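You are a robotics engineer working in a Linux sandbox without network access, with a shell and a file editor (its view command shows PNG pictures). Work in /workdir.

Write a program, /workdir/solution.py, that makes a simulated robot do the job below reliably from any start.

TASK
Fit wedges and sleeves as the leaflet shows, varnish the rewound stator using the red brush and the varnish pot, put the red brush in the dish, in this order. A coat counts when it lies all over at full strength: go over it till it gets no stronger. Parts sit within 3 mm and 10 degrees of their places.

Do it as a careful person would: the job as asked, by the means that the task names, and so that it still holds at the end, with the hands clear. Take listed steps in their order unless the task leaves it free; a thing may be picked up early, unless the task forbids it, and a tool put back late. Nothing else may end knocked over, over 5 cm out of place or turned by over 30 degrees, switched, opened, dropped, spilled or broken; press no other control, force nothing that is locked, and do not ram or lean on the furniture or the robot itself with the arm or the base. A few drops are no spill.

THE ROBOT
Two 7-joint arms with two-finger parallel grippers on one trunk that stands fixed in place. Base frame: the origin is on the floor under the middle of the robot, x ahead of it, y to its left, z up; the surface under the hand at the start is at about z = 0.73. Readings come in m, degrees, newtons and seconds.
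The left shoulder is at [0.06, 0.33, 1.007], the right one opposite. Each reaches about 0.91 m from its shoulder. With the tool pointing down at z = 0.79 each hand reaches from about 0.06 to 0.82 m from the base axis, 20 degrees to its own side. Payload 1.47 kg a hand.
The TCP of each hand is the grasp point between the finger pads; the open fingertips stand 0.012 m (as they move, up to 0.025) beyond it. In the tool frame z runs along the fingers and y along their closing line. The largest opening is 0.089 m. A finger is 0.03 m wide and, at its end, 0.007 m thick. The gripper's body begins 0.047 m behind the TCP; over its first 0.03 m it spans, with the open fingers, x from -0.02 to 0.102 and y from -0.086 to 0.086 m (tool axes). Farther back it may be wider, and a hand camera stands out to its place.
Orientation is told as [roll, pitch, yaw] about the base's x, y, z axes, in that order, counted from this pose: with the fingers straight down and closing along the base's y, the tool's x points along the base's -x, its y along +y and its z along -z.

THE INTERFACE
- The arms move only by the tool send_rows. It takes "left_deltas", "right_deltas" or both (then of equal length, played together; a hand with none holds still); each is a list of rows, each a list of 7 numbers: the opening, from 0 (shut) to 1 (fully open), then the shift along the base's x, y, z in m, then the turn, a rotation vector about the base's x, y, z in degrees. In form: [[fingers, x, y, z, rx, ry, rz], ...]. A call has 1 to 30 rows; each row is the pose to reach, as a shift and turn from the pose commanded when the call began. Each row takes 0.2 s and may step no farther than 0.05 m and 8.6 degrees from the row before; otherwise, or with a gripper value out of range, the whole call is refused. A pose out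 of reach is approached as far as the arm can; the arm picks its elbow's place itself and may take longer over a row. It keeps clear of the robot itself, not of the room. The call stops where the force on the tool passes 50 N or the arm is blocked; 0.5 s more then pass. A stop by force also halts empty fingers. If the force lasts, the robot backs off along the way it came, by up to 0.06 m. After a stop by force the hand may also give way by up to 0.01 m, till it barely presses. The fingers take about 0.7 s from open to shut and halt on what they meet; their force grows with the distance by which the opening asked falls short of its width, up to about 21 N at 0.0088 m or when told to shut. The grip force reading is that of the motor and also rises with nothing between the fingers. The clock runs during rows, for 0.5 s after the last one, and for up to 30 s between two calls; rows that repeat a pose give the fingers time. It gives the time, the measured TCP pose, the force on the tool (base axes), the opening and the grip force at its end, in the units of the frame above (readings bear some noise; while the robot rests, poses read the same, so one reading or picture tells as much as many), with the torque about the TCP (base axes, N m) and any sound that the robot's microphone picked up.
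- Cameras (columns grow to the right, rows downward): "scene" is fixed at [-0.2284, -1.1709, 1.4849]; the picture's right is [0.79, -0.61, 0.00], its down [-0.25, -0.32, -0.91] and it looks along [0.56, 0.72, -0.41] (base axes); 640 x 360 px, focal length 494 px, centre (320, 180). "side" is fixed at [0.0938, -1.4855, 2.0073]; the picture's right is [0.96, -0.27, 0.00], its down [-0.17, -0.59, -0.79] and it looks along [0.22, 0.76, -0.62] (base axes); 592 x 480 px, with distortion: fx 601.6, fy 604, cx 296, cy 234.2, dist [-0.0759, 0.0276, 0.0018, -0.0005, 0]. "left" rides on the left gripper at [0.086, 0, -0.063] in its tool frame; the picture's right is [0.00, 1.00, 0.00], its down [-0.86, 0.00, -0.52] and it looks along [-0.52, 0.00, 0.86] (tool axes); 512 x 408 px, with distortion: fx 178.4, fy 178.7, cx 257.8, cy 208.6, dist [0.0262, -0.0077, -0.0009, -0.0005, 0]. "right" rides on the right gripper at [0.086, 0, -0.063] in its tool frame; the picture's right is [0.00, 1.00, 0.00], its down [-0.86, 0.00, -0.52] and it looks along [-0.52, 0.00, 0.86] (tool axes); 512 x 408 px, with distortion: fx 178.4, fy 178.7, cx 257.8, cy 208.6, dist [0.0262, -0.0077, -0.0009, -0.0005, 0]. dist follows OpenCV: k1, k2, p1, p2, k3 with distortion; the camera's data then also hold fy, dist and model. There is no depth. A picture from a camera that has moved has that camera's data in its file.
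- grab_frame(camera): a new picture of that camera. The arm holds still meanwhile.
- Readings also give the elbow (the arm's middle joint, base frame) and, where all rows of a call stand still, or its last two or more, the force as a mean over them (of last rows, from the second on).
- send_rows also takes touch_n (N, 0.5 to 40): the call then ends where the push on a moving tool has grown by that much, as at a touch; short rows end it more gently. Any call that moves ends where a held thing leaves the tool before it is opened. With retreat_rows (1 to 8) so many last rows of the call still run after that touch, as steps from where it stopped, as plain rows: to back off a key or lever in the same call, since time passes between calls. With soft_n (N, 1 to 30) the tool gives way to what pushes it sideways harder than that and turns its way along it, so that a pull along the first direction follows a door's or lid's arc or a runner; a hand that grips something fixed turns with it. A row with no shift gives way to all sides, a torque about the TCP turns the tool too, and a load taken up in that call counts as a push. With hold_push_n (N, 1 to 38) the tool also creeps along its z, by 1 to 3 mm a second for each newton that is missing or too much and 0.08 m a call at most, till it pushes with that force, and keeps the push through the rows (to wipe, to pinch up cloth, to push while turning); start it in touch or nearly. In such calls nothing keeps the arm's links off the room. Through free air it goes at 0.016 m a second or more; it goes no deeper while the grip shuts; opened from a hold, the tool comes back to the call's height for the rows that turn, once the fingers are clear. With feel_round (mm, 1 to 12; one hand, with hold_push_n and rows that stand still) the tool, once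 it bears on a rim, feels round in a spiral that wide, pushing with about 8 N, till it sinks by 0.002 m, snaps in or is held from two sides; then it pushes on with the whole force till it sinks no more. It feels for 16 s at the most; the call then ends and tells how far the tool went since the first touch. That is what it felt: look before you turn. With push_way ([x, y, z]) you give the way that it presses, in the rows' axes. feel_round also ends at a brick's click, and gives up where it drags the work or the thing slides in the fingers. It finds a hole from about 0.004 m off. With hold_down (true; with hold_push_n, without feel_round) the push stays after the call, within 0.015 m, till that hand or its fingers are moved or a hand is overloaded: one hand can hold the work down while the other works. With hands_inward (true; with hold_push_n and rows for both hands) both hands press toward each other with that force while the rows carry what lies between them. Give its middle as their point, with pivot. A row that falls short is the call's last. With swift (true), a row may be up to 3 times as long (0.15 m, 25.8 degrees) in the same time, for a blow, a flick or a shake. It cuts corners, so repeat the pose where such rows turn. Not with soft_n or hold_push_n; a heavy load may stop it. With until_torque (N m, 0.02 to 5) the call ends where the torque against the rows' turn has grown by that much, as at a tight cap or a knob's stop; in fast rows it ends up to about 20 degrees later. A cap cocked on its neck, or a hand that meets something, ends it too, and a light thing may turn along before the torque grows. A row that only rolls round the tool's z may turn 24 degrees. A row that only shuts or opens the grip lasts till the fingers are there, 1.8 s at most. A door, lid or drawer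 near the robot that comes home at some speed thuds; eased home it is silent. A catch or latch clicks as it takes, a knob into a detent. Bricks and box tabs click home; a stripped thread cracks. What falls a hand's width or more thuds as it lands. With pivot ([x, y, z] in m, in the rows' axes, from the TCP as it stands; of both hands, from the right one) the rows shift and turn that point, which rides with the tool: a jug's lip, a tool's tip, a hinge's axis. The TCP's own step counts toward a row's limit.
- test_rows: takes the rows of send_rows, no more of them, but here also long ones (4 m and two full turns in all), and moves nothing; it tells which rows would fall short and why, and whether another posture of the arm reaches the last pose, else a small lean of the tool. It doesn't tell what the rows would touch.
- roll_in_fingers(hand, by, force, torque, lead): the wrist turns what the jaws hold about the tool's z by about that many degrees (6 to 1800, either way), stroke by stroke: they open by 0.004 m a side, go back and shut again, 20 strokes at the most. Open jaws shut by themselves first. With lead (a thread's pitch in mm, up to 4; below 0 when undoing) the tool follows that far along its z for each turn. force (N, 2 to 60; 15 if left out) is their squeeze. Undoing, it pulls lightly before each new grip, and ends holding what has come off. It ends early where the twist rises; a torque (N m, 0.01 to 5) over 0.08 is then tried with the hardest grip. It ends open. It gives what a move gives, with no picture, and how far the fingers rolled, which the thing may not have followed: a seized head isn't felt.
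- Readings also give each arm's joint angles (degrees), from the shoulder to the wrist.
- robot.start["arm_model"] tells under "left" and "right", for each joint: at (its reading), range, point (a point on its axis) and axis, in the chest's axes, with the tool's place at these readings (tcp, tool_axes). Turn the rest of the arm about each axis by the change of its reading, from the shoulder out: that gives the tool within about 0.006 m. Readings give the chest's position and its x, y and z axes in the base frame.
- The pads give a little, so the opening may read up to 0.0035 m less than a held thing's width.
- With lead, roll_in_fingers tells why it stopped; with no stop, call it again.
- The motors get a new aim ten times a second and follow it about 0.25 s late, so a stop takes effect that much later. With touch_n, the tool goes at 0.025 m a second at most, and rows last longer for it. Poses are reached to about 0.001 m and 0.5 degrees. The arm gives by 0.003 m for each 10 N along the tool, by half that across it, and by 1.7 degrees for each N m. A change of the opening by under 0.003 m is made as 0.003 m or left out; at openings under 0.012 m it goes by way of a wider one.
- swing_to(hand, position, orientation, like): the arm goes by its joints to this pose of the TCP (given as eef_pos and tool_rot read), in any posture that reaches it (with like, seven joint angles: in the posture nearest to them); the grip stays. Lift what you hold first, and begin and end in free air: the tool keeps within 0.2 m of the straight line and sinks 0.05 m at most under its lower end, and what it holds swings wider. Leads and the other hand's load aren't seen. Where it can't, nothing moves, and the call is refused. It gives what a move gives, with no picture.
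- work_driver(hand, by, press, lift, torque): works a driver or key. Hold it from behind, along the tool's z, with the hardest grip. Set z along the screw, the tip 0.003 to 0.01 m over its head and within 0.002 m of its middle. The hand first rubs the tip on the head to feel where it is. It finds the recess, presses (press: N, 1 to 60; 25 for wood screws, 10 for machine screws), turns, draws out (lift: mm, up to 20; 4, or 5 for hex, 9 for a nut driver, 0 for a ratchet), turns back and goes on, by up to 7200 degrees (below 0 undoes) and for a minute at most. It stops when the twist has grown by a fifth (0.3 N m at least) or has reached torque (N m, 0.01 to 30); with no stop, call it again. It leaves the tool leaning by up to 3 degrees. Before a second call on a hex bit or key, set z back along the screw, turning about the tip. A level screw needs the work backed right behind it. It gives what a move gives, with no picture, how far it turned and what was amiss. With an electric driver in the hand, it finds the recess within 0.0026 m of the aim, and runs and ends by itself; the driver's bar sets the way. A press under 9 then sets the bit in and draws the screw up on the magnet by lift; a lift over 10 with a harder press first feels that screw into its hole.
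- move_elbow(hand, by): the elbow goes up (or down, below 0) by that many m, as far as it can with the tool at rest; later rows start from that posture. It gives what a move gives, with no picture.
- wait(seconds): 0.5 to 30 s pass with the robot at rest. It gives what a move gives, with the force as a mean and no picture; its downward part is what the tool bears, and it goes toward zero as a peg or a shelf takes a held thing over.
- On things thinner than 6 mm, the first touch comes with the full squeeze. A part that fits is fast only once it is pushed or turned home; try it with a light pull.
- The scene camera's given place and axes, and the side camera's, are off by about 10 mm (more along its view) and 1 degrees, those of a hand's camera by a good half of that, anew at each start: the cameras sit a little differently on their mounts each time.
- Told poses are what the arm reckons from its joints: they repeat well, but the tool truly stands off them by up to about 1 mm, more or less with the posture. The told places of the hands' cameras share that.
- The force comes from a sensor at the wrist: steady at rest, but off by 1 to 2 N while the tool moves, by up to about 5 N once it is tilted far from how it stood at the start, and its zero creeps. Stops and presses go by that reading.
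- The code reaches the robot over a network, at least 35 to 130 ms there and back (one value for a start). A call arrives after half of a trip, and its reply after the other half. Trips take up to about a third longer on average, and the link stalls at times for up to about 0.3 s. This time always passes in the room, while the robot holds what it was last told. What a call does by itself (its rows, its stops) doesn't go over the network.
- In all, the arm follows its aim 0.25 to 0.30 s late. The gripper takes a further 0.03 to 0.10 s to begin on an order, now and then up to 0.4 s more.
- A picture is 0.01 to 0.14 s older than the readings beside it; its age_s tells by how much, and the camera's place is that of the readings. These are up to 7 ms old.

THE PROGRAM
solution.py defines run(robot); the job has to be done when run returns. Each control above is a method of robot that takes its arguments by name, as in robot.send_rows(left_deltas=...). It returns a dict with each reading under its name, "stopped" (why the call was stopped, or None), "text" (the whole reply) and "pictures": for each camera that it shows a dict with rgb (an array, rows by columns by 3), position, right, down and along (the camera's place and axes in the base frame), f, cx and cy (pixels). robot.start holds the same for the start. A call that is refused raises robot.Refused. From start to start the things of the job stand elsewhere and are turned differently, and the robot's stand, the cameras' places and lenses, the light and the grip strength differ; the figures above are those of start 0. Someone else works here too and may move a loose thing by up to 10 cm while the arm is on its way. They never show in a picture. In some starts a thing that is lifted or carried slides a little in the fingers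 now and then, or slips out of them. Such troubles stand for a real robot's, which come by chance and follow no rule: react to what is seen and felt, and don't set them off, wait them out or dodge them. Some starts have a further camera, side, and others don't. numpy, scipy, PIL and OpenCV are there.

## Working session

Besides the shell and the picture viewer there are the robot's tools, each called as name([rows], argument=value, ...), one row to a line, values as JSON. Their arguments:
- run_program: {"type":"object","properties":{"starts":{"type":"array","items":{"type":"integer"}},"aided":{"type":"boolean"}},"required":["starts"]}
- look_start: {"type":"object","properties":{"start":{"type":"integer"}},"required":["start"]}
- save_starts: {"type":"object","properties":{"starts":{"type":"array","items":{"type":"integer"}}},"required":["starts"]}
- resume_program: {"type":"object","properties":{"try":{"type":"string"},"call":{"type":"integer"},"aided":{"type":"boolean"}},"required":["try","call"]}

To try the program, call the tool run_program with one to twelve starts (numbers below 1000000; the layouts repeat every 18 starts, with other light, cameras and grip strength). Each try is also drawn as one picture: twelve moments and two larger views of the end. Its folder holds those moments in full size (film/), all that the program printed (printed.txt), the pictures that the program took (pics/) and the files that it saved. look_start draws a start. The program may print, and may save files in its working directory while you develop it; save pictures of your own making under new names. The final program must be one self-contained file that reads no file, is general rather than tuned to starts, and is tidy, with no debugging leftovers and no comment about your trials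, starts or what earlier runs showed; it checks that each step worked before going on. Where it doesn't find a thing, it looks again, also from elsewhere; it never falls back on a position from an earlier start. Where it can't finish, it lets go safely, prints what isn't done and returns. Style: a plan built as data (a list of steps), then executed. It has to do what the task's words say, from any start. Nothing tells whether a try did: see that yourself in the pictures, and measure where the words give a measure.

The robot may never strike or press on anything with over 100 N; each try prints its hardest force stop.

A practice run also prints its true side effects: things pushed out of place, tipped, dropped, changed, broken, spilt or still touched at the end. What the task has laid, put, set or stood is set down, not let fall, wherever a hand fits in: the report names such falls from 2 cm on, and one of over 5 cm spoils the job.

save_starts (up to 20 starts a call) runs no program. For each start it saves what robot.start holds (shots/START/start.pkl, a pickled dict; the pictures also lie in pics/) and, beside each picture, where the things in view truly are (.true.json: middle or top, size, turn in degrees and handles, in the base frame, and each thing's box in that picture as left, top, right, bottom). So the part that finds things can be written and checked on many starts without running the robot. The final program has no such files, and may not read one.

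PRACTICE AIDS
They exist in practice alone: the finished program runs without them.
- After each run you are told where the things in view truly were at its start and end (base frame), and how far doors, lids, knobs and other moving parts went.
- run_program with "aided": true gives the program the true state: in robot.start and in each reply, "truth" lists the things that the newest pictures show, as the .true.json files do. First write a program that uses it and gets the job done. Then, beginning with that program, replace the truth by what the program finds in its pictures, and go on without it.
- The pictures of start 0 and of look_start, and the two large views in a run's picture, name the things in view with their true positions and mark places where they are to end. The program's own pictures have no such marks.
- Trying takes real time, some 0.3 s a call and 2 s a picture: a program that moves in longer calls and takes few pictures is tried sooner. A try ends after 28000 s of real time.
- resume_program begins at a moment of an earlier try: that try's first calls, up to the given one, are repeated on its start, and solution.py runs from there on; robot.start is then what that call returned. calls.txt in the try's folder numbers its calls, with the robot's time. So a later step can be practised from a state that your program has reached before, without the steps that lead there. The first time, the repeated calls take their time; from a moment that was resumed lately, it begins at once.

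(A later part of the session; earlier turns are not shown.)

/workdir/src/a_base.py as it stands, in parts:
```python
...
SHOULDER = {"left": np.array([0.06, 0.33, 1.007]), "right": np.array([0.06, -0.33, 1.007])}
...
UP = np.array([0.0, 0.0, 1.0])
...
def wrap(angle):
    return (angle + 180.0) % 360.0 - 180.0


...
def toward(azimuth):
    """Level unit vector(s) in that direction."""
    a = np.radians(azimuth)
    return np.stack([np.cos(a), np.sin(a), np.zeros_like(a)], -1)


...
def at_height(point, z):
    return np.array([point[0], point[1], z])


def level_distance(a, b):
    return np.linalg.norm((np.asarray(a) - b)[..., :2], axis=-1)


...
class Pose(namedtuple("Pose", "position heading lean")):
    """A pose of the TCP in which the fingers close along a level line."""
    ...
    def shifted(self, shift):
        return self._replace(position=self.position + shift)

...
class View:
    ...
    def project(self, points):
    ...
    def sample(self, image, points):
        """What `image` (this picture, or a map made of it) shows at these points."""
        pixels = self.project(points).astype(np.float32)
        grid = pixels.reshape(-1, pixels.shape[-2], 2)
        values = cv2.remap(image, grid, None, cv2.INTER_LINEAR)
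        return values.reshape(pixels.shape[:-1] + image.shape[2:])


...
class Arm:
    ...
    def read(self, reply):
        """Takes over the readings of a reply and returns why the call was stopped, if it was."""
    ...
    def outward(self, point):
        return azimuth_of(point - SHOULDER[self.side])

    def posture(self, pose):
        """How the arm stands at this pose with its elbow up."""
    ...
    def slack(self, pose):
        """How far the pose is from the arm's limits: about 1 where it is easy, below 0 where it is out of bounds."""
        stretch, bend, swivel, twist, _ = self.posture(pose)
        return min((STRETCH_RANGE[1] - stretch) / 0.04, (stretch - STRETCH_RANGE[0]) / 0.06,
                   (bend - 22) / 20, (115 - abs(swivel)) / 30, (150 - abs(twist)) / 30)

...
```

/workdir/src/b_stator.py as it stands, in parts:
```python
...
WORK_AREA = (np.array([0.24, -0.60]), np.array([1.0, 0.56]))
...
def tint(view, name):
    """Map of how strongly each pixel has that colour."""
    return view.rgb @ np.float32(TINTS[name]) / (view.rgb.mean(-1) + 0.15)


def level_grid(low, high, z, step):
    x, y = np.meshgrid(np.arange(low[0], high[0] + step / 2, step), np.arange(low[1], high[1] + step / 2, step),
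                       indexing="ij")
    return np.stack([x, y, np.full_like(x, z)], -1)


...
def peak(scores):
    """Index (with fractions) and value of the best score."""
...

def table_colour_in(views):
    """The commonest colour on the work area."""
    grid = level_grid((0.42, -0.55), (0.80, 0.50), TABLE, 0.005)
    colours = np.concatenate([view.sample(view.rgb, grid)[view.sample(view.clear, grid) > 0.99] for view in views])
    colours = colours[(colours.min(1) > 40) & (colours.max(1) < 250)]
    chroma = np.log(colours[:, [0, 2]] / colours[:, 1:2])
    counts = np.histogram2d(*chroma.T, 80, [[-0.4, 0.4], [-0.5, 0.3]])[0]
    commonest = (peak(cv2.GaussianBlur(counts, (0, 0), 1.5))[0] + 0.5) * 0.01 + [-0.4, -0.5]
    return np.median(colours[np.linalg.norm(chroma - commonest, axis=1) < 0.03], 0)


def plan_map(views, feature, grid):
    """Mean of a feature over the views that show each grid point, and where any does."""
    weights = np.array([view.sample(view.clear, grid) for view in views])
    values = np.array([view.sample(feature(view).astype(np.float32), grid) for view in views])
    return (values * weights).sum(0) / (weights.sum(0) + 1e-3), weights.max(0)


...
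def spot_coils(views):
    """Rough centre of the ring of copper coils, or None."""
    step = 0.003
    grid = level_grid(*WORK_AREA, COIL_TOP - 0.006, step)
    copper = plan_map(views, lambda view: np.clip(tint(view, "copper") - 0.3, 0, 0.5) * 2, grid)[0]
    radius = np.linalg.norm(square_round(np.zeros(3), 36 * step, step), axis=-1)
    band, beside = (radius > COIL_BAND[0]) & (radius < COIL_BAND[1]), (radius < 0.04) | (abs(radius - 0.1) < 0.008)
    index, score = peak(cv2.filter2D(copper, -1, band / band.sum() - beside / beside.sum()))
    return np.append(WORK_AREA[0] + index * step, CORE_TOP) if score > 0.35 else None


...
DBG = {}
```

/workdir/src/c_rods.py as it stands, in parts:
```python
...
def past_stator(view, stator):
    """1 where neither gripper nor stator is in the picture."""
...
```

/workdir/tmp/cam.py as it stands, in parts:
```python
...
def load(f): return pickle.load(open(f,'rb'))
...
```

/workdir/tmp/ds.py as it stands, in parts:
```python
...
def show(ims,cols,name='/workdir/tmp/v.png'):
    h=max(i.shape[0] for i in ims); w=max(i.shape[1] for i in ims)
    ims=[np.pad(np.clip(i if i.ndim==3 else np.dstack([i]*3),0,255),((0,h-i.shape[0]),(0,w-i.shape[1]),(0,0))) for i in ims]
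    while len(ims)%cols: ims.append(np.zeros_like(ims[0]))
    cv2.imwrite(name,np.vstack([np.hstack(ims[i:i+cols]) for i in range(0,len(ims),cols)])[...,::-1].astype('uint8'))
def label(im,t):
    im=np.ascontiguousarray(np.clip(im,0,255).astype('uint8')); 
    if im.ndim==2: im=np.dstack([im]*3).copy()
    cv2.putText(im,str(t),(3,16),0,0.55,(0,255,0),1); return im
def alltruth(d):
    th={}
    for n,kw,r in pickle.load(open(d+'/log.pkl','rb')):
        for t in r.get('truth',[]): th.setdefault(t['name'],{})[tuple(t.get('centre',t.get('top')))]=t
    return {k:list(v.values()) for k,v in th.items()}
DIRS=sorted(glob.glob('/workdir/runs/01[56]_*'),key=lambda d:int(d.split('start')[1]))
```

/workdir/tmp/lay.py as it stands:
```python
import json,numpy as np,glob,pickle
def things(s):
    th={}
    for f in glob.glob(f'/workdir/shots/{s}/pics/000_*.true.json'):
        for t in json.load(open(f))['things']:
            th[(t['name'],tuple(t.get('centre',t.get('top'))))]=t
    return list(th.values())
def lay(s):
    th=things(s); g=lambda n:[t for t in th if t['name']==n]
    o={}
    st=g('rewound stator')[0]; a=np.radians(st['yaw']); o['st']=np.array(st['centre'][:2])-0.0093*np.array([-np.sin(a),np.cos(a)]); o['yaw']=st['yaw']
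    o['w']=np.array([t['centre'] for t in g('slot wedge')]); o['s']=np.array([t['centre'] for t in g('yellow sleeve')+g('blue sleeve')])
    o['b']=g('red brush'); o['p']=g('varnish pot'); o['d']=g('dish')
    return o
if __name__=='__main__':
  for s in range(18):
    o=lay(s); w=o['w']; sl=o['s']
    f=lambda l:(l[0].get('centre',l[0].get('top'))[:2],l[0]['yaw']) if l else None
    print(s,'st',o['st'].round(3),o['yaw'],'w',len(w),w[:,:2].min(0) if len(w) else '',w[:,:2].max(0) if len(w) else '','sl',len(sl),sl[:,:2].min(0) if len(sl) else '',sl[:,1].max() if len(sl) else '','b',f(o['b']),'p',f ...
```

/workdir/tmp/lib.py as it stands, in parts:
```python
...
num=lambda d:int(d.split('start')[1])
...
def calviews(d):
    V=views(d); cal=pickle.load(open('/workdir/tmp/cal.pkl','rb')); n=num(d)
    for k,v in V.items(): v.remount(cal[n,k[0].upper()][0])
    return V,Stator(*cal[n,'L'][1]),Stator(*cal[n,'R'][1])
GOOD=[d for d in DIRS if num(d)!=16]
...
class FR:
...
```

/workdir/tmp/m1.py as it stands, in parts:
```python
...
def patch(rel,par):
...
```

```bash
cd /workdir/tmp; cat > b5.py <<'E'
from lib import *
R=Arm(FR,'right')
for s in range(18):
    o=lay(s); b=o['b'][0]; B=at_height(b['centre'],0.75); y=b['yaw']
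    G=B-0.045*toward(y)
    out=[]
    for g in (45,30,15,0):
        p=Pose(G,y,g); q=R.posture(p)
        out.append(f'g{g}: {min(R.slack(p),R.slack(p.shifted(.1*UP))):.2f} (st {q.stretch:.2f} b{q.bend:.0f} sw{q.swivel:.0f} tw{q.twist:.0f})')
    print(s,f'{level_distance(G,SHOULDER["right"]):.2f} rel {wrap(y-R.outward(G)):.0f}',' | '.join(out), f'rev {R.slack(Pose(G,y+180,0)):.2f}')
for dist in (.3,.4,.5,.6):
    print(dist,[ (rel,round(min(R.slack(Pose(SHOULDER['right']*[1,1,0]+[dist,0,z],rel,45)) for z in (.75,.85)),1)) for rel in range(0,181,15)])
E
python b5.py
```

```text
0 0.36 rel 142 g45: -0.53 (st 0.45 b75 sw19 tw166) | g30: -0.43 (st 0.39 b57 sw17 tw163) | g15: -0.23 (st 0.33 b39 sw13 tw157) | g0: -0.09 (st 0.28 b20 sw0 tw142) rev -0.09
1 0.61 rel -177 g45: -2.60 (st 0.73 b120 sw-2 tw-178) | g30: -1.10 (st 0.67 b107 sw-1 tw-178) | g15: -0.92 (st 0.60 b72 sw-1 tw-178) | g0: -0.90 (st 0.54 b45 sw0 tw-177) rev 1.15
2 0.47 rel 80 g45: 0.17 (st 0.43 b54 sw60 tw145) | g30: 0.60 (st 0.41 b41 sw50 tw132) | g15: 0.44 (st 0.40 b31 sw30 tw110) | g0: 0.37 (st 0.40 b29 sw0 tw80) rev 0.37
3 0.50 rel 49 g45: 0.12 (st 0.39 b37 sw93 tw147) | g30: 0.13 (st 0.40 b25 sw72 tw124) | g15: -0.06 (st 0.39 b21 sw34 tw82) | g0: 0.49 (st 0.42 b32 sw0 tw49) rev 0.49
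4 0.39 rel 120 g45: -0.25 (st 0.45 b70 sw31 tw158) | g30: -0.08 (st 0.40 b54 sw28 tw152) | g15: 0.25 (st 0.35 b37 sw21 tw142) | g0: 0.03 (st 0.31 b23 sw0 tw120) rev 0.03
5 0.52 rel -150 g45: -0.36 (st 0.62 b101 sw-16 tw-161) | g30: -0.37 (st 0.56 b77 sw-12 tw-161) | g15: -0.28 (st 0.50 b55 sw-8 tw-158) | g0: -0.01 (st 0.44 b34 sw0 tw-150) rev 0.60
6 0.43 rel 110 g45: -0.08 (st 0.46 b69 sw37 tw152) | g30: 0.13 (st 0.42 b53 sw32 tw146) | g15: 0.53 (st 0.38 b38 sw23 tw134) | g0: 0.18 (st 0.35 b26 sw0 tw110) rev 0.18
7 0.56 rel 157 g45: -1.05 (st 0.67 b118 sw13 tw162) | g30: -0.47 (st 0.61 b87 sw9 tw164) | g15: -0.42 (st 0.55 b62 sw6 tw163) | g0: -0.24 (st 0.49 b39 sw0 tw157) rev 0.83
8 0.53 rel -92 g45: 0.32 (st 0.51 b65 sw-48 tw-140) | g30: 0.63 (st 0.48 b51 sw-39 tw-131) | g15: 0.91 (st 0.46 b40 sw-23 tw-115) | g0: 0.65 (st 0.45 b35 sw0 tw-92) rev 0.65
9 0.36 rel 47 g45: -0.34 (st 0.27 b40 sw101 tw160) | g30: 0.06 (st 0.28 b23 sw89 tw144) | g15: -0.42 (st 0.28 b14 sw50 tw105) | g0: -0.06 (st 0.29 b21 sw0 tw47) rev -0.06
10 0.32 rel -19 g45: -1.01 (st 0.21 b35 sw-145 tw-171) | g30: -0.67 (st 0.26 b13 sw-133 tw-162) | g15: -0.61 (st 0.32 b11 sw-19 tw-154) | g0: -0.17 (st 0.25 b19 sw0 tw-19) rev -0.35
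11 0.48 rel 124 g45: -0.09 (st 0.53 b80 sw29 tw153) | g30: 0.03 (st 0.49 b62 sw24 tw149) | g15: 0.29 (st 0.44 b45 sw17 tw141) | g0: 0.38 (st 0.40 b30 sw0 tw124) rev 0.38
12 0.43 rel 64 g45: -0.02 (st 0.36 b46 sw78 tw151) | g30: 0.47 (st 0.35 b31 sw66 tw134) | g15: 0.02 (st 0.34 b22 sw39 tw103) | g0: 0.18 (st 0.35 b26 sw0 tw64) rev 0.18
13 0.51 rel -149 g45: -0.37 (st 0.61 b97 sw-16 tw-161) | g30: -0.36 (st 0.55 b75 sw-13 tw-161) | g15: -0.25 (st 0.49 b53 sw-9 tw-157) | g0: 0.05 (st 0.43 b33 sw0 tw-149) rev 0.53
14 0.39 rel -155 g45: -0.64 (st 0.50 b82 sw-13 tw-169) | g30: -0.59 (st 0.44 b63 sw-11 tw-168) | g15: -0.47 (st 0.37 b43 sw-8 tw-164) | g0: -0.16 (st 0.31 b23 sw0 tw-155) rev 0.03
15 0.37 rel 113 g45: -0.24 (st 0.42 b66 sw36 tw157) | g30: -0.03 (st 0.37 b50 sw32 tw151) | g15: 0.37 (st 0.33 b35 sw24 tw139) | g0: -0.03 (st 0.30 b21 sw0 tw113) rev -0.03
16 0.38 rel -7 g45: -1.73 (st 0.26 b31 sw-167 tw-176) | g30: -1.14 (st 0.32 b7 sw-149 tw-175) | g15: -0.41 (st 0.37 b14 sw-2 tw-152) | g0: -0.02 (st 0.30 b22 sw0 tw-7) rev -0.76
17 0.53 rel -161 g45: -0.53 (st 0.65 b114 sw-11 tw-166) | g30: -0.59 (st 0.59 b82 sw-8 tw-168) | g15: -0.54 (st 0.52 b59 sw-5 tw-166) | g0: -0.37 (st 0.46 b35 sw0 tw-161) rev 0.67
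0.3 [(0, np.float64(-2.2)), (15, np.float64(-1.3)), (30, np.float64(-1.5)), (45, np.float64(-1.1)), (60, np.float64(-0.4)), (75, np.float64(-0.4)), (90, np.float64(-0.3)), (105, np.float64(-0.4)), (120, np.float64(-0.4)), (135, np.float64(-0.5)), (150, np.float64(-0.7)), (165, np.float64(-0.8)), (180, np.float64(-1.0))]
0.4 [(0, np.float64(-2.2)), (15, np.float64(-1.3)), (30, np.float64(-0.4)), (45, np.float64(-0.3)), (60, np.float64(-0.1)), (75, np.float64(-0.1)), (90, np.float64(-0.1)), (105, np.float64(-0.1)), (120, np.float64(-0.2)), (135, np.float64(-0.4)), (150, np.float64(-0.6)), (165, np.float64(-0.8)), (180, np.float64(-1.0))]
0.5 [(0, np.float64(-2.2)), (15, np.float64(-1.1)), (30, np.float64(-0.2)), (45, np.float64(0.1)), (60, np.float64(0.2)), (75, np.float64(0.3)), (90, np.float64(0.2)), (105, np.float64(0.2)), (120, np.float64(0.0)), (135, np.float64(-0.2)), (150, np.float64(-0.4)), (165, np.float64(-0.7)), (180, np.float64(-1.0))]
0.6 [(0, np.float64(-2.2)), (15, np.float64(-0.6)), (30, np.float64(0.0)), (45, np.float64(0.5)), (60, np.float64(0.6)), (75, np.float64(0.6)), (90, np.float64(0.6)), (105, np.float64(0.5)), (120, np.float64(-0.2)), (135, np.float64(-1.1)), (150, np.float64(-1.7)), (165, np.float64(-2.2)), (180, np.float64(-2.3))]
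```

save_starts(starts=[21,39,57,20,38])

```text
shots/21: start.pkl, pics/000_scene.true.json, pics/000_right.true.json, pics/000_left.true.json, pics/000_side.true.json
shots/39: start.pkl, pics/000_scene.true.json, pics/000_right.true.json, pics/000_left.true.json, pics/000_side.true.json
shots/57: start.pkl, pics/000_scene.true.json, pics/000_right.true.json, pics/000_left.true.json, pics/000_side.true.json
shots/20: start.pkl, pics/000_scene.true.json, pics/000_right.true.json, pics/000_left.true.json, pics/000_side.true.json
shots/38: start.pkl, pics/000_scene.true.json, pics/000_right.true.json, pics/000_left.true.json, pics/000_side.true.json
```

```bash
cd /workdir/tmp; python - <<'E'
from lay import *
for s in (3,21,39,57,2,20,38):
    o=lay(s); f=lambda l:(l[0].get('centre',l[0].get('top'))[:2],l[0]['yaw']) if l else None
    st=pickle.load(open(f'/workdir/shots/{s}/start.pkl','rb'))
    print(s,o['st'].round(3),o['yaw'],f(o['b']),f(o['p']),f(o['d']),st['chest position'],list(st['pictures']))
E
```

```text
3 [0.657 0.183] -179.0 ([0.536, -0.098], 71.0) ([0.666, -0.105], 18.0) None [0.0001, -0.0, 1.0068] ['scene', 'right', 'left', 'side']
21 [0.657 0.183] -179.0 ([0.536, -0.098], 71.0) ([0.666, -0.105], 18.0) ([0.705, -0.252], -70.0) [-0.0, -0.0001, 1.0068] ['scene', 'right', 'left', 'side']
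39 [0.657 0.183] -179.0 ([0.536, -0.098], 71.0) ([0.666, -0.105], 18.0) None [0.0001, -0.0001, 1.0071] ['scene', 'right', 'left', 'side']
57 [0.657 0.183] -179.0 ([0.536, -0.098], 71.0) ([0.666, -0.105], 18.0) ([0.705, -0.252], -70.0) [-0.0002, 0.0001, 1.0069] ['scene', 'right', 'left', 'side']
2 [0.657 0.15 ] 100.0 ([0.495, -0.122], 100.0) ([0.83, -0.099], 83.0) None [-0.0001, -0.0001, 1.0069] ['scene', 'right', 'left', 'side']
20 [0.657 0.151] 100.0 ([0.495, -0.122], 100.0) ([0.83, -0.099], 83.0) ([0.651, -0.173], -79.0) [0.0, -0.0001, 1.007] ['scene', 'right', 'left', 'side']
38 [0.657 0.15 ] 100.0 ([0.495, -0.122], 100.0) ([0.83, -0.099], 83.0) None [-0.0001, -0.0001, 1.0069] ['scene', 'right', 'left', 'side']
```

```bash
cd /workdir/tmp; cat > b6.py <<'E'
from lib import *
for d in DIRS+sorted(glob.glob('/workdir/runs/02[12]*')):
    log=pickle.load(open(d+'/log.pkl','rb')); out=[]
    for side in ('left','right'):
        A=[];b=[]
        for n,kw,r in log:
            if side+'_force' in r and not kw.get('touch_n') and not r.get('stopped'):
                ax=Rotation.from_euler('xyz',r[side+'_tool_rot'],degrees=True).as_matrix()*[-1,1,-1]
                # model: F = ax@c + w*UP
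                A.append(np.hstack([ax,UP[:,None]])); b.append(r[side+'_force'])
        A=np.vstack(A); b=np.concatenate(b); x=np.linalg.lstsq(A,b,rcond=None)[0]
        out.append(f'{side} c{x[:3].round(1)} w{x[3]:.1f} res {np.std(A@x-b):.2f}')
    print(d[-12:],*out)
E
python b6.py
```

```text
s/016_start0 left c[-0.  -0.1 -0. ] w0.2 res 0.20 right c[-0.1  0.2 -0.5] w-0.4 res 0.27
s/015_start1 left c[ 0.1 -0.   0.1] w0.2 res 0.23 right c[0.1 0.2 1. ] w1.3 res 0.46
s/016_start2 left c[0.  0.  0.4] w0.3 res 0.28 right c[ 0.1 -0.2  0.7] w0.6 res 0.39
s/016_start3 left c[ 0.1  0.  -0.1] w-0.1 res 0.19 right c[ 0.2  0.1 -0.1] w-0.4 res 0.18
s/016_start5 left c[-0.  -0.   0.2] w0.5 res 0.28 right c[ 0.1 -0.3 -0.6] w-0.8 res 0.47
s/016_start6 left c[-0.1  0.1  0.4] w0.4 res 0.15 right c[-0.   0.2  0.4] w0.3 res 0.16
s/016_start7 left c[-0.  -0.1  0.1] w-0.1 res 0.12 right c[ 0.   0.  -0.9] w-0.9 res 0.19
s/016_start8 left c[0.2 0.1 0.8] w0.9 res 0.40 right c[0.1 0.2 0. ] w0.1 res 0.34
s/016_start9 left c[0.  0.  0.1] w0.2 res 0.18 right c[0.1 0.6 0.7] w1.0 res 0.30
/015_start11 left c[-0.  -0.   0.4] w0.5 res 0.22 right c[-0.1  0.1  0. ] w-0.1 res 0.19
/016_start12 left c[-0.2  0.1  0.1] w-0.1 res 0.24 right c[0.1 0.2 0.3] w0.5 res 0.12
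/016_start13 left c[-0.1 -0.  -0.4] w-0.6 res 0.26 right c[0.2 0.  0. ] w-0.0 res 0.18
/016_start16 left c[-0.  0. -0.] w0.1 res 0.12 right c[ 0.3  0.2 -0. ] w-0.1 res 0.24
/016_start17 left c[0.  0.1 1.5] w1.6 res 0.28 right c[-0.1  0.   0.6] w0.5 res 0.14
/021_start11 left c[-0.3  0.   0.4] w0.7 res 0.28 right c[-0.1  0.1 -9.8] w-10.0 res 0.18
/021_start13 left c[-0.2 -0.  -0.1] w-0.4 res 0.22 right c[ 0.2 -0.  -7.6] w-7.5 res 0.17
/021_start16 left c[ 0.2 -0.1 -0.5] w-0.2 res 0.24 right c[ 0.1  0.  -5.7] w-5.6 res 0.19
/021_start17 left c[-0.1  0.4  1.2] w1.4 res 0.43 right c[-0.2  0.2 82.2] w82.2 res 0.23
s/021_start2 left c[-0.1  0.3  0.6] w0.6 res 0.44 right c[ 0.   0.1 30.9] w30.8 res 0.17
s/021_start3 left c[0.  0.1 0.3] w0.4 res 0.27 right c[  0.    0.1 -24. ] w-24.6 res 0.23
s/021_start5 left c[-0.4  0.2  1. ] w1.3 res 0.36 right c[ 0.3 -0.1 -2.3] w-2.4 res 0.17
s/021_start9 left c[-0.   0.1  0.3] w0.4 res 0.26 right c[ 4.000e-01  1.000e-01 -2.217e+02] w-221.4 res 0.22
/022_start23 left c[ 0.2 -0.1 -1.7] w-1.0 res 0.33 right c[0.2 0.1 3.1] w3.0 res 0.17
/022_start29 left c[-0.1 -0.2  2.2] w2.2 res 0.40 right c[ -0.1  -0.1 -27.9] w-27.8 res 0.17
```

```bash
cd /workdir; for r in 017 018 019; do echo == $r; tail -30 runs/${r}*/printed.txt | cut -c1-260; done; cat src/x_torque.py
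```

```text
== 017
pre [ 0.3955 -0.3557  0.7571] -0.1 [ 0.1 -0.2  0.2] [-16.3, 2.9, 11.6, 156.4, -1.6, 20.8, 41.9] (array([-20.6,  -0.1,  19.1]), 0)
0.017
grip [ 0.3955 -0.3557  0.7571] -0.1 [ 0.2 -0.3  0. ] [-16.3, 2.9, 11.6, 156.4, -1.6, 20.8, 41.9] (array([-20.6,  -0.1,  19.1]), 0)
up [ 0.3948 -0.3549  1.0072] -0.1 [ 0.1  0.  -0.3] [-16.8, -28.1, 10.5, 136.3, 5.3, 71.5, 35.8] (array([-19.6,  -0. ,  20.2]), 0)
overpot [ 0.6267 -0.2295  1.0493] 60.3 [ 0.6 -1.4 -1.1] [20.8, 18.5, -36.8, 99.7, 71.3, 85.7, -115.9] (array([-18. ,   0.5,  21.5]), 63)
dip [ 0.6273 -0.2294  0.8502] 60.0 [ 0.6 -1.6 -0.7] [16.7, 37.1, -31.3, 105.1, 82.6, 80.9, -136.9] (array([-18.8,   0.1,  21.9]), 63)
hover [ 0.5177 -0.0018  0.9544] 69.9 [ 0.5 -1.8 -0.8] [32.1, 24.7, -22.4, 108.4, 79.4, 85.3, -131.7] (array([-18. ,   0.1,  21.8]), 73)
stopped in row 11 (right hand): the force on the tool changed by as much as was asked; the commanded pose now lies on the row's line, as far along as the tool got 0.000967331272324401 [ 0.2 -1.3 -0.4]
None -0.0193 [ 0.3 -1.5 -1. ]
None -0.0295 [8.5 6.5 2.2]
after [ 0.3742 -0.0053  0.9601] 69.4 [ 0.2 -1.6 -1. ] [36.3, -1.3, -17.6, 139.3, 78.7, 71.7, -133.7] (array([-15.2,   0.8,   8.2]), 50)
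[ 0.2 -1.5 -0.8]
[ 0.3 -1.9 -1.2]
== 018
0.03 0 0.018 lifted tilt 0 lever 0.102 -0.1 -0.2 -0.3 -0.4 -0.3 -0.3 -0.2 0.5 0.2 0.2 9
0.04 0 0.018 lifted tilt 0 lever 0.112 -0.1 0.0 -0.1 -0.2 -0.2 -0.3 0.4 0.0 0.4 0.7 9
0.05 0 0.018 lifted tilt 0 lever 0.121 0.3 -0.2 0.0 -0.2 0.1 0.0 0.6 0.8 0.6 1.1 9
0.06 0 0.018 lifted tilt 0 lever 0.13 0.1 0.1 0.1 0.3 0.2 -0.1 0.2 1.0 1.1 1.2 9
0.04 -20 0.018 lifted tilt 0 lever 0.116 0.0 0.0 0.4 0.3 0.2 0.3 0.5 0.9 0.7 1.0 9
0.04 45 0.0177 lifted tilt 0 lever 0.118 -0.1 -0.3 -0.2 -0.3 0.0 -0.2 1.2 1.0 1.8 1.6 9
0.05 45 0.018 lifted tilt 0 lever 0.127 -0.5 -0.3 -0.3 -0.4 -0.2 0.3 1.0 0.4 1.0 1.0 9
== 019
up [ 0.4196 -0.3794  1.0057] 0.1 [ 0.3  0.  -0.1] (array([-55.2,  -0.3,  18.6]), 0)
dip [ 0.6257 -0.233   0.8862] 69.8 [ 0.8 -1.8 -1.2] (array([-53.7,   0.4,  19.8]), 71)
hover [ 0.5277 -0.0294  0.9885] 88.3 [-0.1 -2.  -1.6] (array([-53.9,   0.2,  19.7]), 90)
0.012 12.2 [ 0.2 -2.4 -1.5] 11.1 [ 0.1 -1.8 -1.6]
0.008 8.0 [ 0.2 -1.8 -1.7] 7.7 [-0.2 -2.  -1.6]
0.005 5.0 [-0.1 -2.  -1.4] 5.2 [-0.2 -1.8 -1.7]
0.003 3.0 [ 0.  -1.6 -1.6] 2.8 [ 0.  -1.7 -1.4]
0.0015 1.5 [ 0.2 -1.8 -1.5] 1.6 [-0.1 -2.  -1.8]
0.0 -0.5 [-0.2 -2.1 -1.7] 0.3 [-0.3 -2.  -1.9]
after [ 0.5229 -0.0531  0.9987] 87.8 [-0.2 -2.  -1.7] (array([-54. ,   0.7,  19.6]), 89)
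3.0 -1.4; 2.0 -1.3; 2.1 -1.5; 1.1 -1.1; -0.2 -1.2; -1.3 -1.7; -1.5 1.1; -1.5 3.0; 
def run(robot):
    R=Arm(robot,'right')
    def T():
        R.look(); R.send([[R.opening/FULL_GAP,0,0,0,0,0,0]]*2)
        t=[t for t in robot.truth if t['name']=='red brush'][0]; return np.array(t['centre']),t['yaw'],t['tilt']
    B=np.array([0.381,-0.341,0.737]); b=135.
    for back,lean,flip in [(0.03,0,1),(0.04,0,1),(0.05,0,1),(0.06,0,1),(0.04,-20,1),(0.04,45,-1),(0.05,45,-1)]:
        R.opening=0.045
        corner=np.array([-FINGER_HALF*np.sign(lean),0,FINGERTIP])
        G=Pose.putting(corner,at_height(B-back*toward(b),0.7315),b+180*(flip>0),lean)
        if lean==-20: G=G.shifted(0.012*toward(b+180))
        R.move(G.shifted(UP*0.15)); R.move(G.shifted(UP*0.03)); R.move(G,row_shift=0.01); R.opening=0; R.send([[0,0,0,0,0,0,0]]*3); gap=R.gap
        tip=(B+0.078*toward(b)-R.position)@R.axes
        R.move(G.shifted(UP*0.06)); t0=T()
        H=lambda z: Pose.putting(tip,at_height(B+0.078*toward(b),z),G.heading,lean+flip*12)
        R.move(H(0.76),H(0.741)); R.send([[0,0,0,0,0,0,0]]*2); f0=R.force; fs=[]
        for k in range(10):
            R.send([[0,0,0,-0.0015,0,0,0]]*2); fs.append(round((R.force-f0)[2],1))
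            if fs[-1]>6: break
        print(back,lean,gap,'lifted tilt',t0[2],'lever',round(level_distance(R.position,B+0.078*toward(b)),3),*fs,T()[2])
        R.move(G.shifted(UP*0.03)); R.move(G.shifted(UP*0.004),row_shift=0.01); R.opening=0.045; R.send([[0.5,0,0,0,0,0,0]]*3); R.move(G.shifted(UP*0.15)); B,b,_=T()
```

```bash
cd /workdir/tmp
cat > b7.py <<'E'
from lib import *
ims=[]
F={'red':lambda v:np.clip(tint(v,'red')*2.5,0,1),'white':lambda v:np.clip((v.rgb.min(-1)-1.05)*4,0,1),'dark':lambda v:np.clip((0.6-v.rgb[...,2])*3,0,1)}
for d in GOOD[0:12:2]:
    V,sl,sr=calviews(d); vs=[V[k] for k in ('rs0','rs1','rs2')]
    g=level_grid(*WORK_AREA,0.741,0.003)
    rgb=np.dstack([plan_map(vs,lambda v:v.rgb[...,c],g)[0] for c in range(3)])
    ims.append(label(rgb[::-1,::-1]*130,num(d)))
    for k,z in (('red',.741),('white',.742),('dark',.79)):
        ims.append(label(plan_map(vs,F[k],level_grid(*WORK_AREA,z,0.003))[0][::-1,::-1]*255,k))
show(ims,4)
E
python b7.py
```

```text
(no output)
```

View /workdir/tmp/v.png

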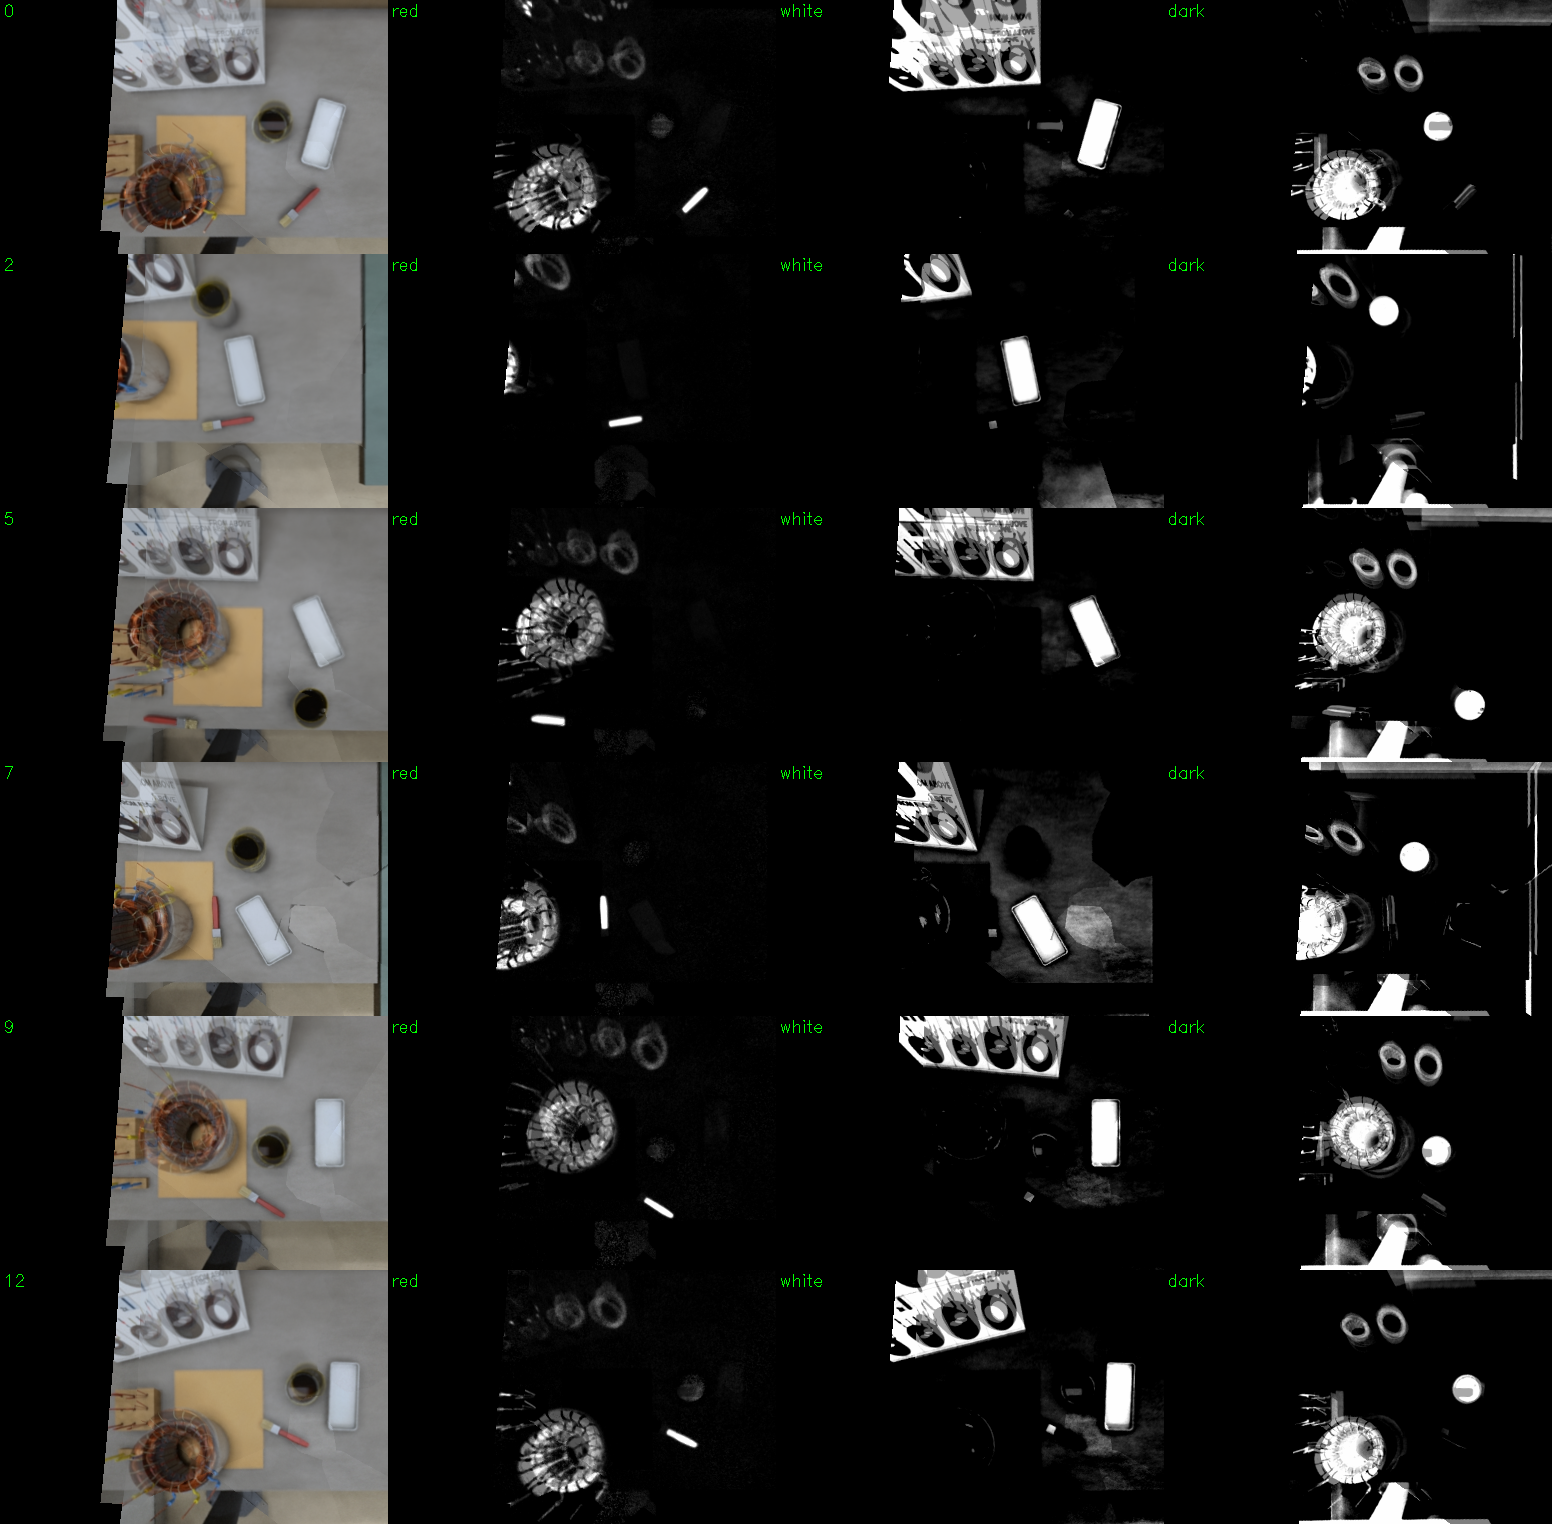

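```bash
cd /workdir; cat > src/d_things.py <<'E'


# ------------------------------------------- seeing the brush, pot and dish
FEATURES = {"red": lambda view: np.clip(2.0 * tint(view, "red"), 0, 1),
            "straw": lambda view: np.clip(3.0 * (1 - view.rgb[..., 2] / (view.rgb[..., 1] + 0.02)), 0, 1),
            "white": lambda view: np.clip(1.6 * (view.rgb.min(-1) - 0.85), 0, 1),
            "dark": lambda view: np.clip(1.6 * (0.9 - view.rgb[..., 2]), 0, 1)}

# A patch of a thing as seen from above: a rounded box between `ends` that stands out from a margin round it.
Patch = namedtuple("Patch", "feature weight ends half_width rounding margin")
# `height`: where the patches lie; `period`: the turn after which the thing looks the same.
Shape = namedtuple("Shape", "name height period patches")
Place = namedtuple("Place", "centre yaw")

BRUSH_HALF, BRUSH_THICK = 0.078, 0.013      # the brush's yaw points to its bristles
POT_RIM, POT_RADIUS, DIP_DEPTH = 0.792, 0.045, 0.755
DISH_FLOOR, DISH_RIM, DISH_HALF = 0.734, 0.748, (0.095, 0.038)
BRUSH = Shape("brush", 0.741, 360, (Patch("red", 0.7, (-BRUSH_HALF, 0.021), 0.0085, 0.006, 0.012),
                                    Patch("white", 0.15, (0.022, 0.046), 0.013, 0.0, 0.008),
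                                    Patch("straw", 0.15, (0.046, BRUSH_HALF), 0.013, 0.0, 0.008)))
POT = Shape("pot", POT_RIM, 0, (Patch("dark", 1.0, (-POT_RADIUS, POT_RADIUS), POT_RADIUS, POT_RADIUS, 0.015),))
DISH = Shape("dish", 0.744, 180, (Patch("white", 1.0, (-0.099, 0.099), 0.042, 0.01, 0.02),))


def likeness(values, patch, yaw, step):
    """How well the patch, so turned, matches the map at each place (a correlation, at most 1)."""
    size = int((np.hypot(np.abs(patch.ends).max(), patch.half_width) + patch.margin) / step) + 1
    offsets = np.moveaxis(np.mgrid[-size:size + 1, -size:size + 1], 0, -1) * step
    along, across = offsets @ toward(yaw)[:2] - np.mean(patch.ends), offsets @ toward(yaw + 90.0)[:2]
    beyond = np.array([abs(along) - np.ptp(patch.ends) / 2, abs(across) - patch.half_width]) + patch.rounding
    outside = np.linalg.norm(np.maximum(beyond, 0), axis=0) + np.minimum(beyond.max(0), 0) - patch.rounding
    inside, weights = np.clip(0.5 - outside / step, 0, 1), np.clip(0.5 - (outside - patch.margin) / step, 0, 1)
    weights /= weights.sum()
    pattern = inside - (inside * weights).sum()
    variance = cv2.filter2D(values ** 2, -1, weights) - cv2.filter2D(values, -1, weights) ** 2
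    return cv2.filter2D(values, -1, pattern * weights) / np.sqrt((pattern ** 2 * weights).sum() * (variance + 0.012))


def match(views, shape, stator, low, high, step, yaws):
    """The best place of the shape in this area, at one of these yaws or between them; and its score."""
    grid = level_grid(low, high, shape.height, step)
    masks = [past_stator(view, stator) for view in views]
    maps = [plan_map(views, FEATURES[patch.feature], grid, masks) for patch in shape.patches]
    scores = np.array([sum(patch.weight * likeness(values, patch, yaw, step) for patch, values in zip(shape.patches, maps))
                       for yaw in yaws])
    index, score = peak(scores)
    centre = np.append(low + index[1:] * step, shape.height)
    return Place(centre, np.interp(index[0], range(len(yaws)), yaws)), score


def spot(views, shape, stator):
    """Rough place of a thing anywhere on the work area, or None."""
    place, score = match(views, shape, stator, *WORK_AREA, 0.004, np.arange(0.0, shape.period + 1, 10.0))
    DBG['spot'] = round(float(score), 2)
    return place if score > 0.5 else None


def measure(view, shape, stator, near):
    """Exact place of a thing that a close view shows about as expected, or None."""
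    yaws = near.yaw + np.arange(-15.0, 15.1, 2.5) if shape.period else [0.0]
    place, score = match([view], shape, stator, near.centre[:2] - 0.135, near.centre[:2] + 0.135, 0.0015, yaws)
    DBG['measure'] = round(float(score), 2)
    in_range = level_distance(place.centre, near.centre) < 0.025 and (not shape.period or abs(place.yaw - near.yaw) < 14)
    return place if score > 0.55 and in_range else None
E
python - <<'E'
import re
p='/workdir/src/b_stator.py'; s=open(p).read()
s=s.replace('''def plan_map(views, feature, grid):
    """Mean of a feature over the views that show each grid point, and where any does."""
    weights = np.array([view.sample(view.clear, grid) for view in views])
    values = np.array([view.sample(feature(view).astype(np.float32), grid) for view in views])
    return (values * weights).sum(0) / (weights.sum(0) + 1e-3), weights.max(0)
''','''def plan_map(views, feature, grid, masks):
    """Mean of a feature over the views that show each grid point within their mask."""
    weights = np.array([view.sample(mask, grid) for view, mask in zip(views, masks)])
    values = np.array([view.sample(feature(view).astype(np.float32), grid) for view in views])
    return (values * weights).sum(0) / (weights.sum(0) + 1e-3)
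''')
s=s.replace('''copper = plan_map(views, lambda view: np.clip(tint(view, "copper") - 0.3, 0, 0.5) * 2, grid)[0]''','''copper = plan_map(views, lambda view: np.clip(tint(view, "copper") - 0.3, 0, 0.5) * 2, grid,
                      [view.clear for view in views])''')
open(p,'w').write(s)
E
cd tmp; cat > b8.py <<'E'
from lib import *
for d in GOOD:
    V,sl,sr=calviews(d); vs=[V[k] for k in ('rs0','rs1','rs2')]; th=alltruth(d); out=[]
    for sh,name,k in ((BRUSH,'red brush','rb'),(POT,'varnish pot','rp'),(DISH,'dish','rd')):
        t0=time.time(); p=spot(vs,sh,sr); s1=DBG['spot']; t1=time.time()
        if name not in th: out.append(f'{sh.name} {s1} notruth'); continue
        t=th[name][0]; c=np.array(t.get('centre',t.get('top'))); y=t['yaw']+90*(sh is DISH)
        e=lambda p: 'None' if p is None else f"{((p.centre-c)[:2]*1000).round(1)} {((p.yaw-y+sh.period/2)%sh.period-sh.period/2) if sh.period else 0:.1f}"
        q=measure(V[k],sh,sr,p) if k in V and p else None
        out.append(f'{sh.name} {s1} {e(p)} > {DBG["measure"]} {e(q)}')
        if d==GOOD[0]: print(t1-t0,time.time()-t1)
    print(num(d),' | '.join(out))
E
python b8.py
```

```text
7.851480960845947 1.643164873123169
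0.09548091888427734 0.04784989356994629
1.0321342945098877 0.8263237476348877
0 brush 0.77 [-1.   1.4] 1.2 > 0.9 [0.1 1.4] -0.3 | pot 0.89 [-0.5  1.6] 0.0 > 0.79 [2.3 0.1] 0.0 | dish 0.84 [-1.9  3.2] -0.8 > 0.83 [1.  1.6] -0.4
1 brush 0.84 [0.1 1.1] -1.2 > 0.91 [0.2 0.6] 0.5 | pot 0.95 [-1.8  1.9] 0.0 > 0.91 [0.6 1. ] 0.0 | dish 0.84 [0.8 2.3] 0.7 > 0.79 [-0.3  0.7] 0.6
2 brush 0.88 [-1.7  1.3] -0.0 > 0.91 [-1.   0.3] -0.2 | pot 0.94 [-1.9  0.4] 0.0 > 0.87 [ 2.  -0.5] 0.0 | dish 0.87 notruth
3 brush 0.79 [ 1.  -0.1] -0.1 > 0.84 [0.8 0.8] -0.1 | pot 0.94 [1.1 0.6] 0.0 > 0.68 [ 2.9 -0.3] 0.0 | dish 0.87 notruth
5 brush 0.68 [0.4 4.4] -1.9 > 0.89 [-1.5  1.1] -0.0 | pot 0.9 [-3.4  2.1] 0.0 > 0.65 [-0.6 -1.1] 0.0 | dish 0.85 [-3.6  0.2] -1.0 > 0.82 [-0.9  0.4] -0.8
6 brush 0.83 [-2.4 -0.3] 1.8 > 0.88 [-1.2  0.4] 0.2 | pot 0.88 [-2.7 -0.5] 0.0 > 0.64 [1.7 0.7] 0.0 | dish 0.86 [-1.2  2. ] -0.6 > 0.86 [-0.9  2.4] -0.5
7 brush 0.8 [-0.4  1.5] -2.6 > 0.85 [-0.2  0.5] 0.3 | pot 0.93 [-1.  1.] 0.0 > 0.9 [1.3 1. ] 0.0 | dish 0.85 notruth
8 brush 0.83 [ 1.  -0.4] 1.2 > 0.91 [ 0.4 -0.6] 1.0 | pot 0.94 [0.4 1. ] 0.0 > 0.84 [4.3 0.2] 0.0 | dish 0.84 [1.5 1.1] 0.8 > 0.83 [ 3.1 -1.9] 0.2
9 brush 0.8 [-1.4  0.5] 1.1 > 0.81 [-0.7 -0.1] 1.0 | pot 0.91 [-2.8 -1.1] 0.0 > 0.65 [ 2.1 -0.7] 0.0 | dish 0.85 [-0.4 -1.1] 0.0 > 0.84 [ 2.3 -0.6] -0.0
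11 brush 0.87 [0.8 0.4] 1.0 > 0.91 [-1.9  0.7] 0.7 | pot 0.9 [-0.7  2.5] 0.0 > 0.66 [-1.4 -0.8] 0.0 | dish 0.85 [4.6 2.8] 0.0 > 0.85 [-0.8  0.5] 0.1
12 brush 0.79 [-0.1 -2.3] -2.5 > 0.84 [ 0.1 -0.4] 0.1 | pot 0.86 [ 1.1 -0.3] 0.0 > 0.83 [ 2.8 -1.3] 0.0 | dish 0.82 [ 4.  -1.1] 3.0 > 0.85 [ 4.  -0.4] 1.1
13 brush 0.79 [-2.  -1.6] 0.3 > 0.91 [-1.4  0.7] 0.3 | pot 0.91 [-0.6  1.5] 0.0 > 0.86 [1.7 0.5] 0.0 | dish 0.8 notruth
17 brush 0.81 [1.3 0.3] -0.0 > 0.91 [1.1 1.6] -0.3 | pot 0.93 [-0.7  0.6] 0.0 > 0.88 [1.8 0.5] 0.0 | dish 0.84 [2.5 2.8] 0.5 > 0.82 [3.9 2.5] 0.5
```

```bash
cd /workdir/tmp; python - <<'E'
import cv2,numpy as np,time
a=np.random.rand(190,290).astype('f4')
for n in (21,47,48,61,120):
  k=np.random.rand(n,n)
  for kk in (k,k.astype('f4')):
    t=time.time(); [cv2.filter2D(a,-1,kk) for _ in range(10)]; print(n,kk.dtype,(time.time()-t)*100)
  t=time.time(); [cv2.matchTemplate(a,k.astype('f4'),cv2.TM_CCORR) for _ in range(10)]; print('mt',(time.time()-t)*100)
E
cat > b9.py <<'E'
from lib import *
import lib
for d in GOOD:
    V,sl,sr=calviews(d); vs=[V[k] for k in ('rs0','rs1','rs2','rc0','rc3','ls0','ls1','ls2')]; out=[]
    for sh in (BRUSH,POT,DISH):
        p=spot(vs[:3],sh,sr); s1=lib.DBG['spot']
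        p2=spot(vs,sh,sr); s2=lib.DBG['spot']
        old=[v.rgb.copy() for v in vs]
        for v in vs:
            pts=p.centre+np.array([[a,b,0] for a in(-1,1) for b in(-1,1)])@np.array([toward(p.yaw)*{BRUSH:.085,POT:.06,DISH:.11}[sh],toward(p.yaw+90)*{BRUSH:.02,POT:.06,DISH:.055}[sh],UP])
            cv2.fillConvexPoly(v.rgb,cv2.convexHull(v.project(pts).round().astype('i4')),(1,1,1))
        f=spot(vs[:3],sh,sr); s3=lib.DBG['spot']; f=spot(vs,sh,sr); s4=lib.DBG['spot']; f=spot(vs[1:2],sh,sr); s5=lib.DBG['spot']
        for v,o in zip(vs,old): v.rgb=o
        out.append(f'{sh.name} {s1} {s2} false {s3} {s4} {s5}')
    print(num(d),' | '.join(out),flush=True)
E
```

```text
21 float64 25.20768642425537
21 float32 23.225951194763184
mt 1.6908645629882812
47 float64 26.482510566711426
47 float32 27.388620376586914
mt 1.3913393020629883
48 float64 27.089643478393555
48 float32 29.66897487640381
mt 1.5143156051635742
61 float64 20.15366554260254
61 float32 20.024609565734863
mt 1.517486572265625
120 float64 26.210904121398926
120 float32 26.2601375579834
mt 15.140485763549805
```

```bash
cd /workdir; python - <<'E'
p='/workdir/src/d_things.py'; s=open(p).read()
s=s.replace('''    variance = cv2.filter2D(values ** 2, -1, weights) - cv2.filter2D(values, -1, weights) ** 2
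    return cv2.filter2D(values, -1, pattern * weights) / np.sqrt((pattern ** 2 * weights).sum() * (variance + 0.012))
''','''    variance = slide(values ** 2, weights) - slide(values, weights) ** 2
    return slide(values, pattern * weights) / np.sqrt((pattern ** 2 * weights).sum() * (variance + 0.012))
''')
open(p,'w').write(s)
p='/workdir/src/b_stator.py'; s=open(p).read()
s=s.replace('''def table_colour_in(views):''','''def slide(values, weights):
    """The weighted sum of the map round each of its points."""
    padded = np.pad(np.float32(values), len(weights) // 2, mode="edge")
    return cv2.matchTemplate(padded, np.float32(weights), cv2.TM_CCORR)


def table_colour_in(views):''')
s=s.replace("peak(cv2.filter2D(copper, -1, band / band.sum() - beside / beside.sum()))","peak(slide(copper, band / band.sum() - beside / beside.sum()))")
open(p,'w').write(s)
E
cd tmp; time python b9.py
```

```text
0 brush 0.77 0.73 false 0.33 0.31 0.43 | pot 0.89 0.92 false 0.64 0.68 0.68 | dish 0.84 0.84 false 0.48 0.47 0.46
1 brush 0.84 0.84 false 0.35 0.3 0.39 | pot 0.95 0.95 false 0.62 0.62 0.52 | dish 0.84 0.84 false 0.36 0.44 0.45
2 brush 0.88 0.84 false 0.36 0.33 0.41 | pot 0.94 0.95 false 0.53 0.61 0.52 | dish 0.87 0.86 false 0.46 0.47 0.56
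3 brush 0.79 0.84 false 0.35 0.31 0.37 | pot 0.94 0.94 false 0.52 0.66 0.53 | dish 0.87 0.86 false 0.37 0.53 0.42
5 brush 0.68 0.75 false 0.37 0.33 0.38 | pot 0.9 0.9 false 0.6 0.69 0.62 | dish 0.85 0.85 false 0.47 0.49 0.5
6 brush 0.83 0.79 false 0.33 0.31 0.38 | pot 0.88 0.92 false 0.52 0.64 0.57 | dish 0.86 0.85 false 0.55 0.48 0.54
7 brush 0.8 0.78 false 0.32 0.31 0.37 | pot 0.93 0.95 false 0.59 0.68 0.56 | dish 0.85 0.83 false 0.47 0.45 0.48
8 brush 0.83 0.81 false 0.32 0.34 0.46 | pot 0.94 0.94 false 0.5 0.63 0.53 | dish 0.84 0.82 false 0.45 0.46 0.47
9 brush 0.8 0.78 false 0.31 0.32 0.38 | pot 0.91 0.92 false 0.63 0.66 0.63 | dish 0.85 0.85 false 0.45 0.45 0.57
11 brush 0.87 0.83 false 0.34 0.32 0.47 | pot 0.9 0.91 false 0.52 0.58 0.53 | dish 0.85 0.84 false 0.48 0.49 0.52
12 brush 0.79 0.77 false 0.31 0.25 0.38 | pot 0.86 0.88 false 0.62 0.65 0.64 | dish 0.82 0.81 false 0.44 0.5 0.43
13 brush 0.79 0.82 false 0.32 0.34 0.4 | pot 0.91 0.94 false 0.62 0.68 0.62 | dish 0.8 0.81 false 0.48 0.45 0.49
17 brush 0.81 0.8 false 0.31 0.3 0.4 | pot 0.93 0.93 false 0.66 0.65 0.63 | dish 0.84 0.83 false 0.48 0.44 0.53
real	1m39.048s
user	1m37.954s
sys	0m1.058s
```

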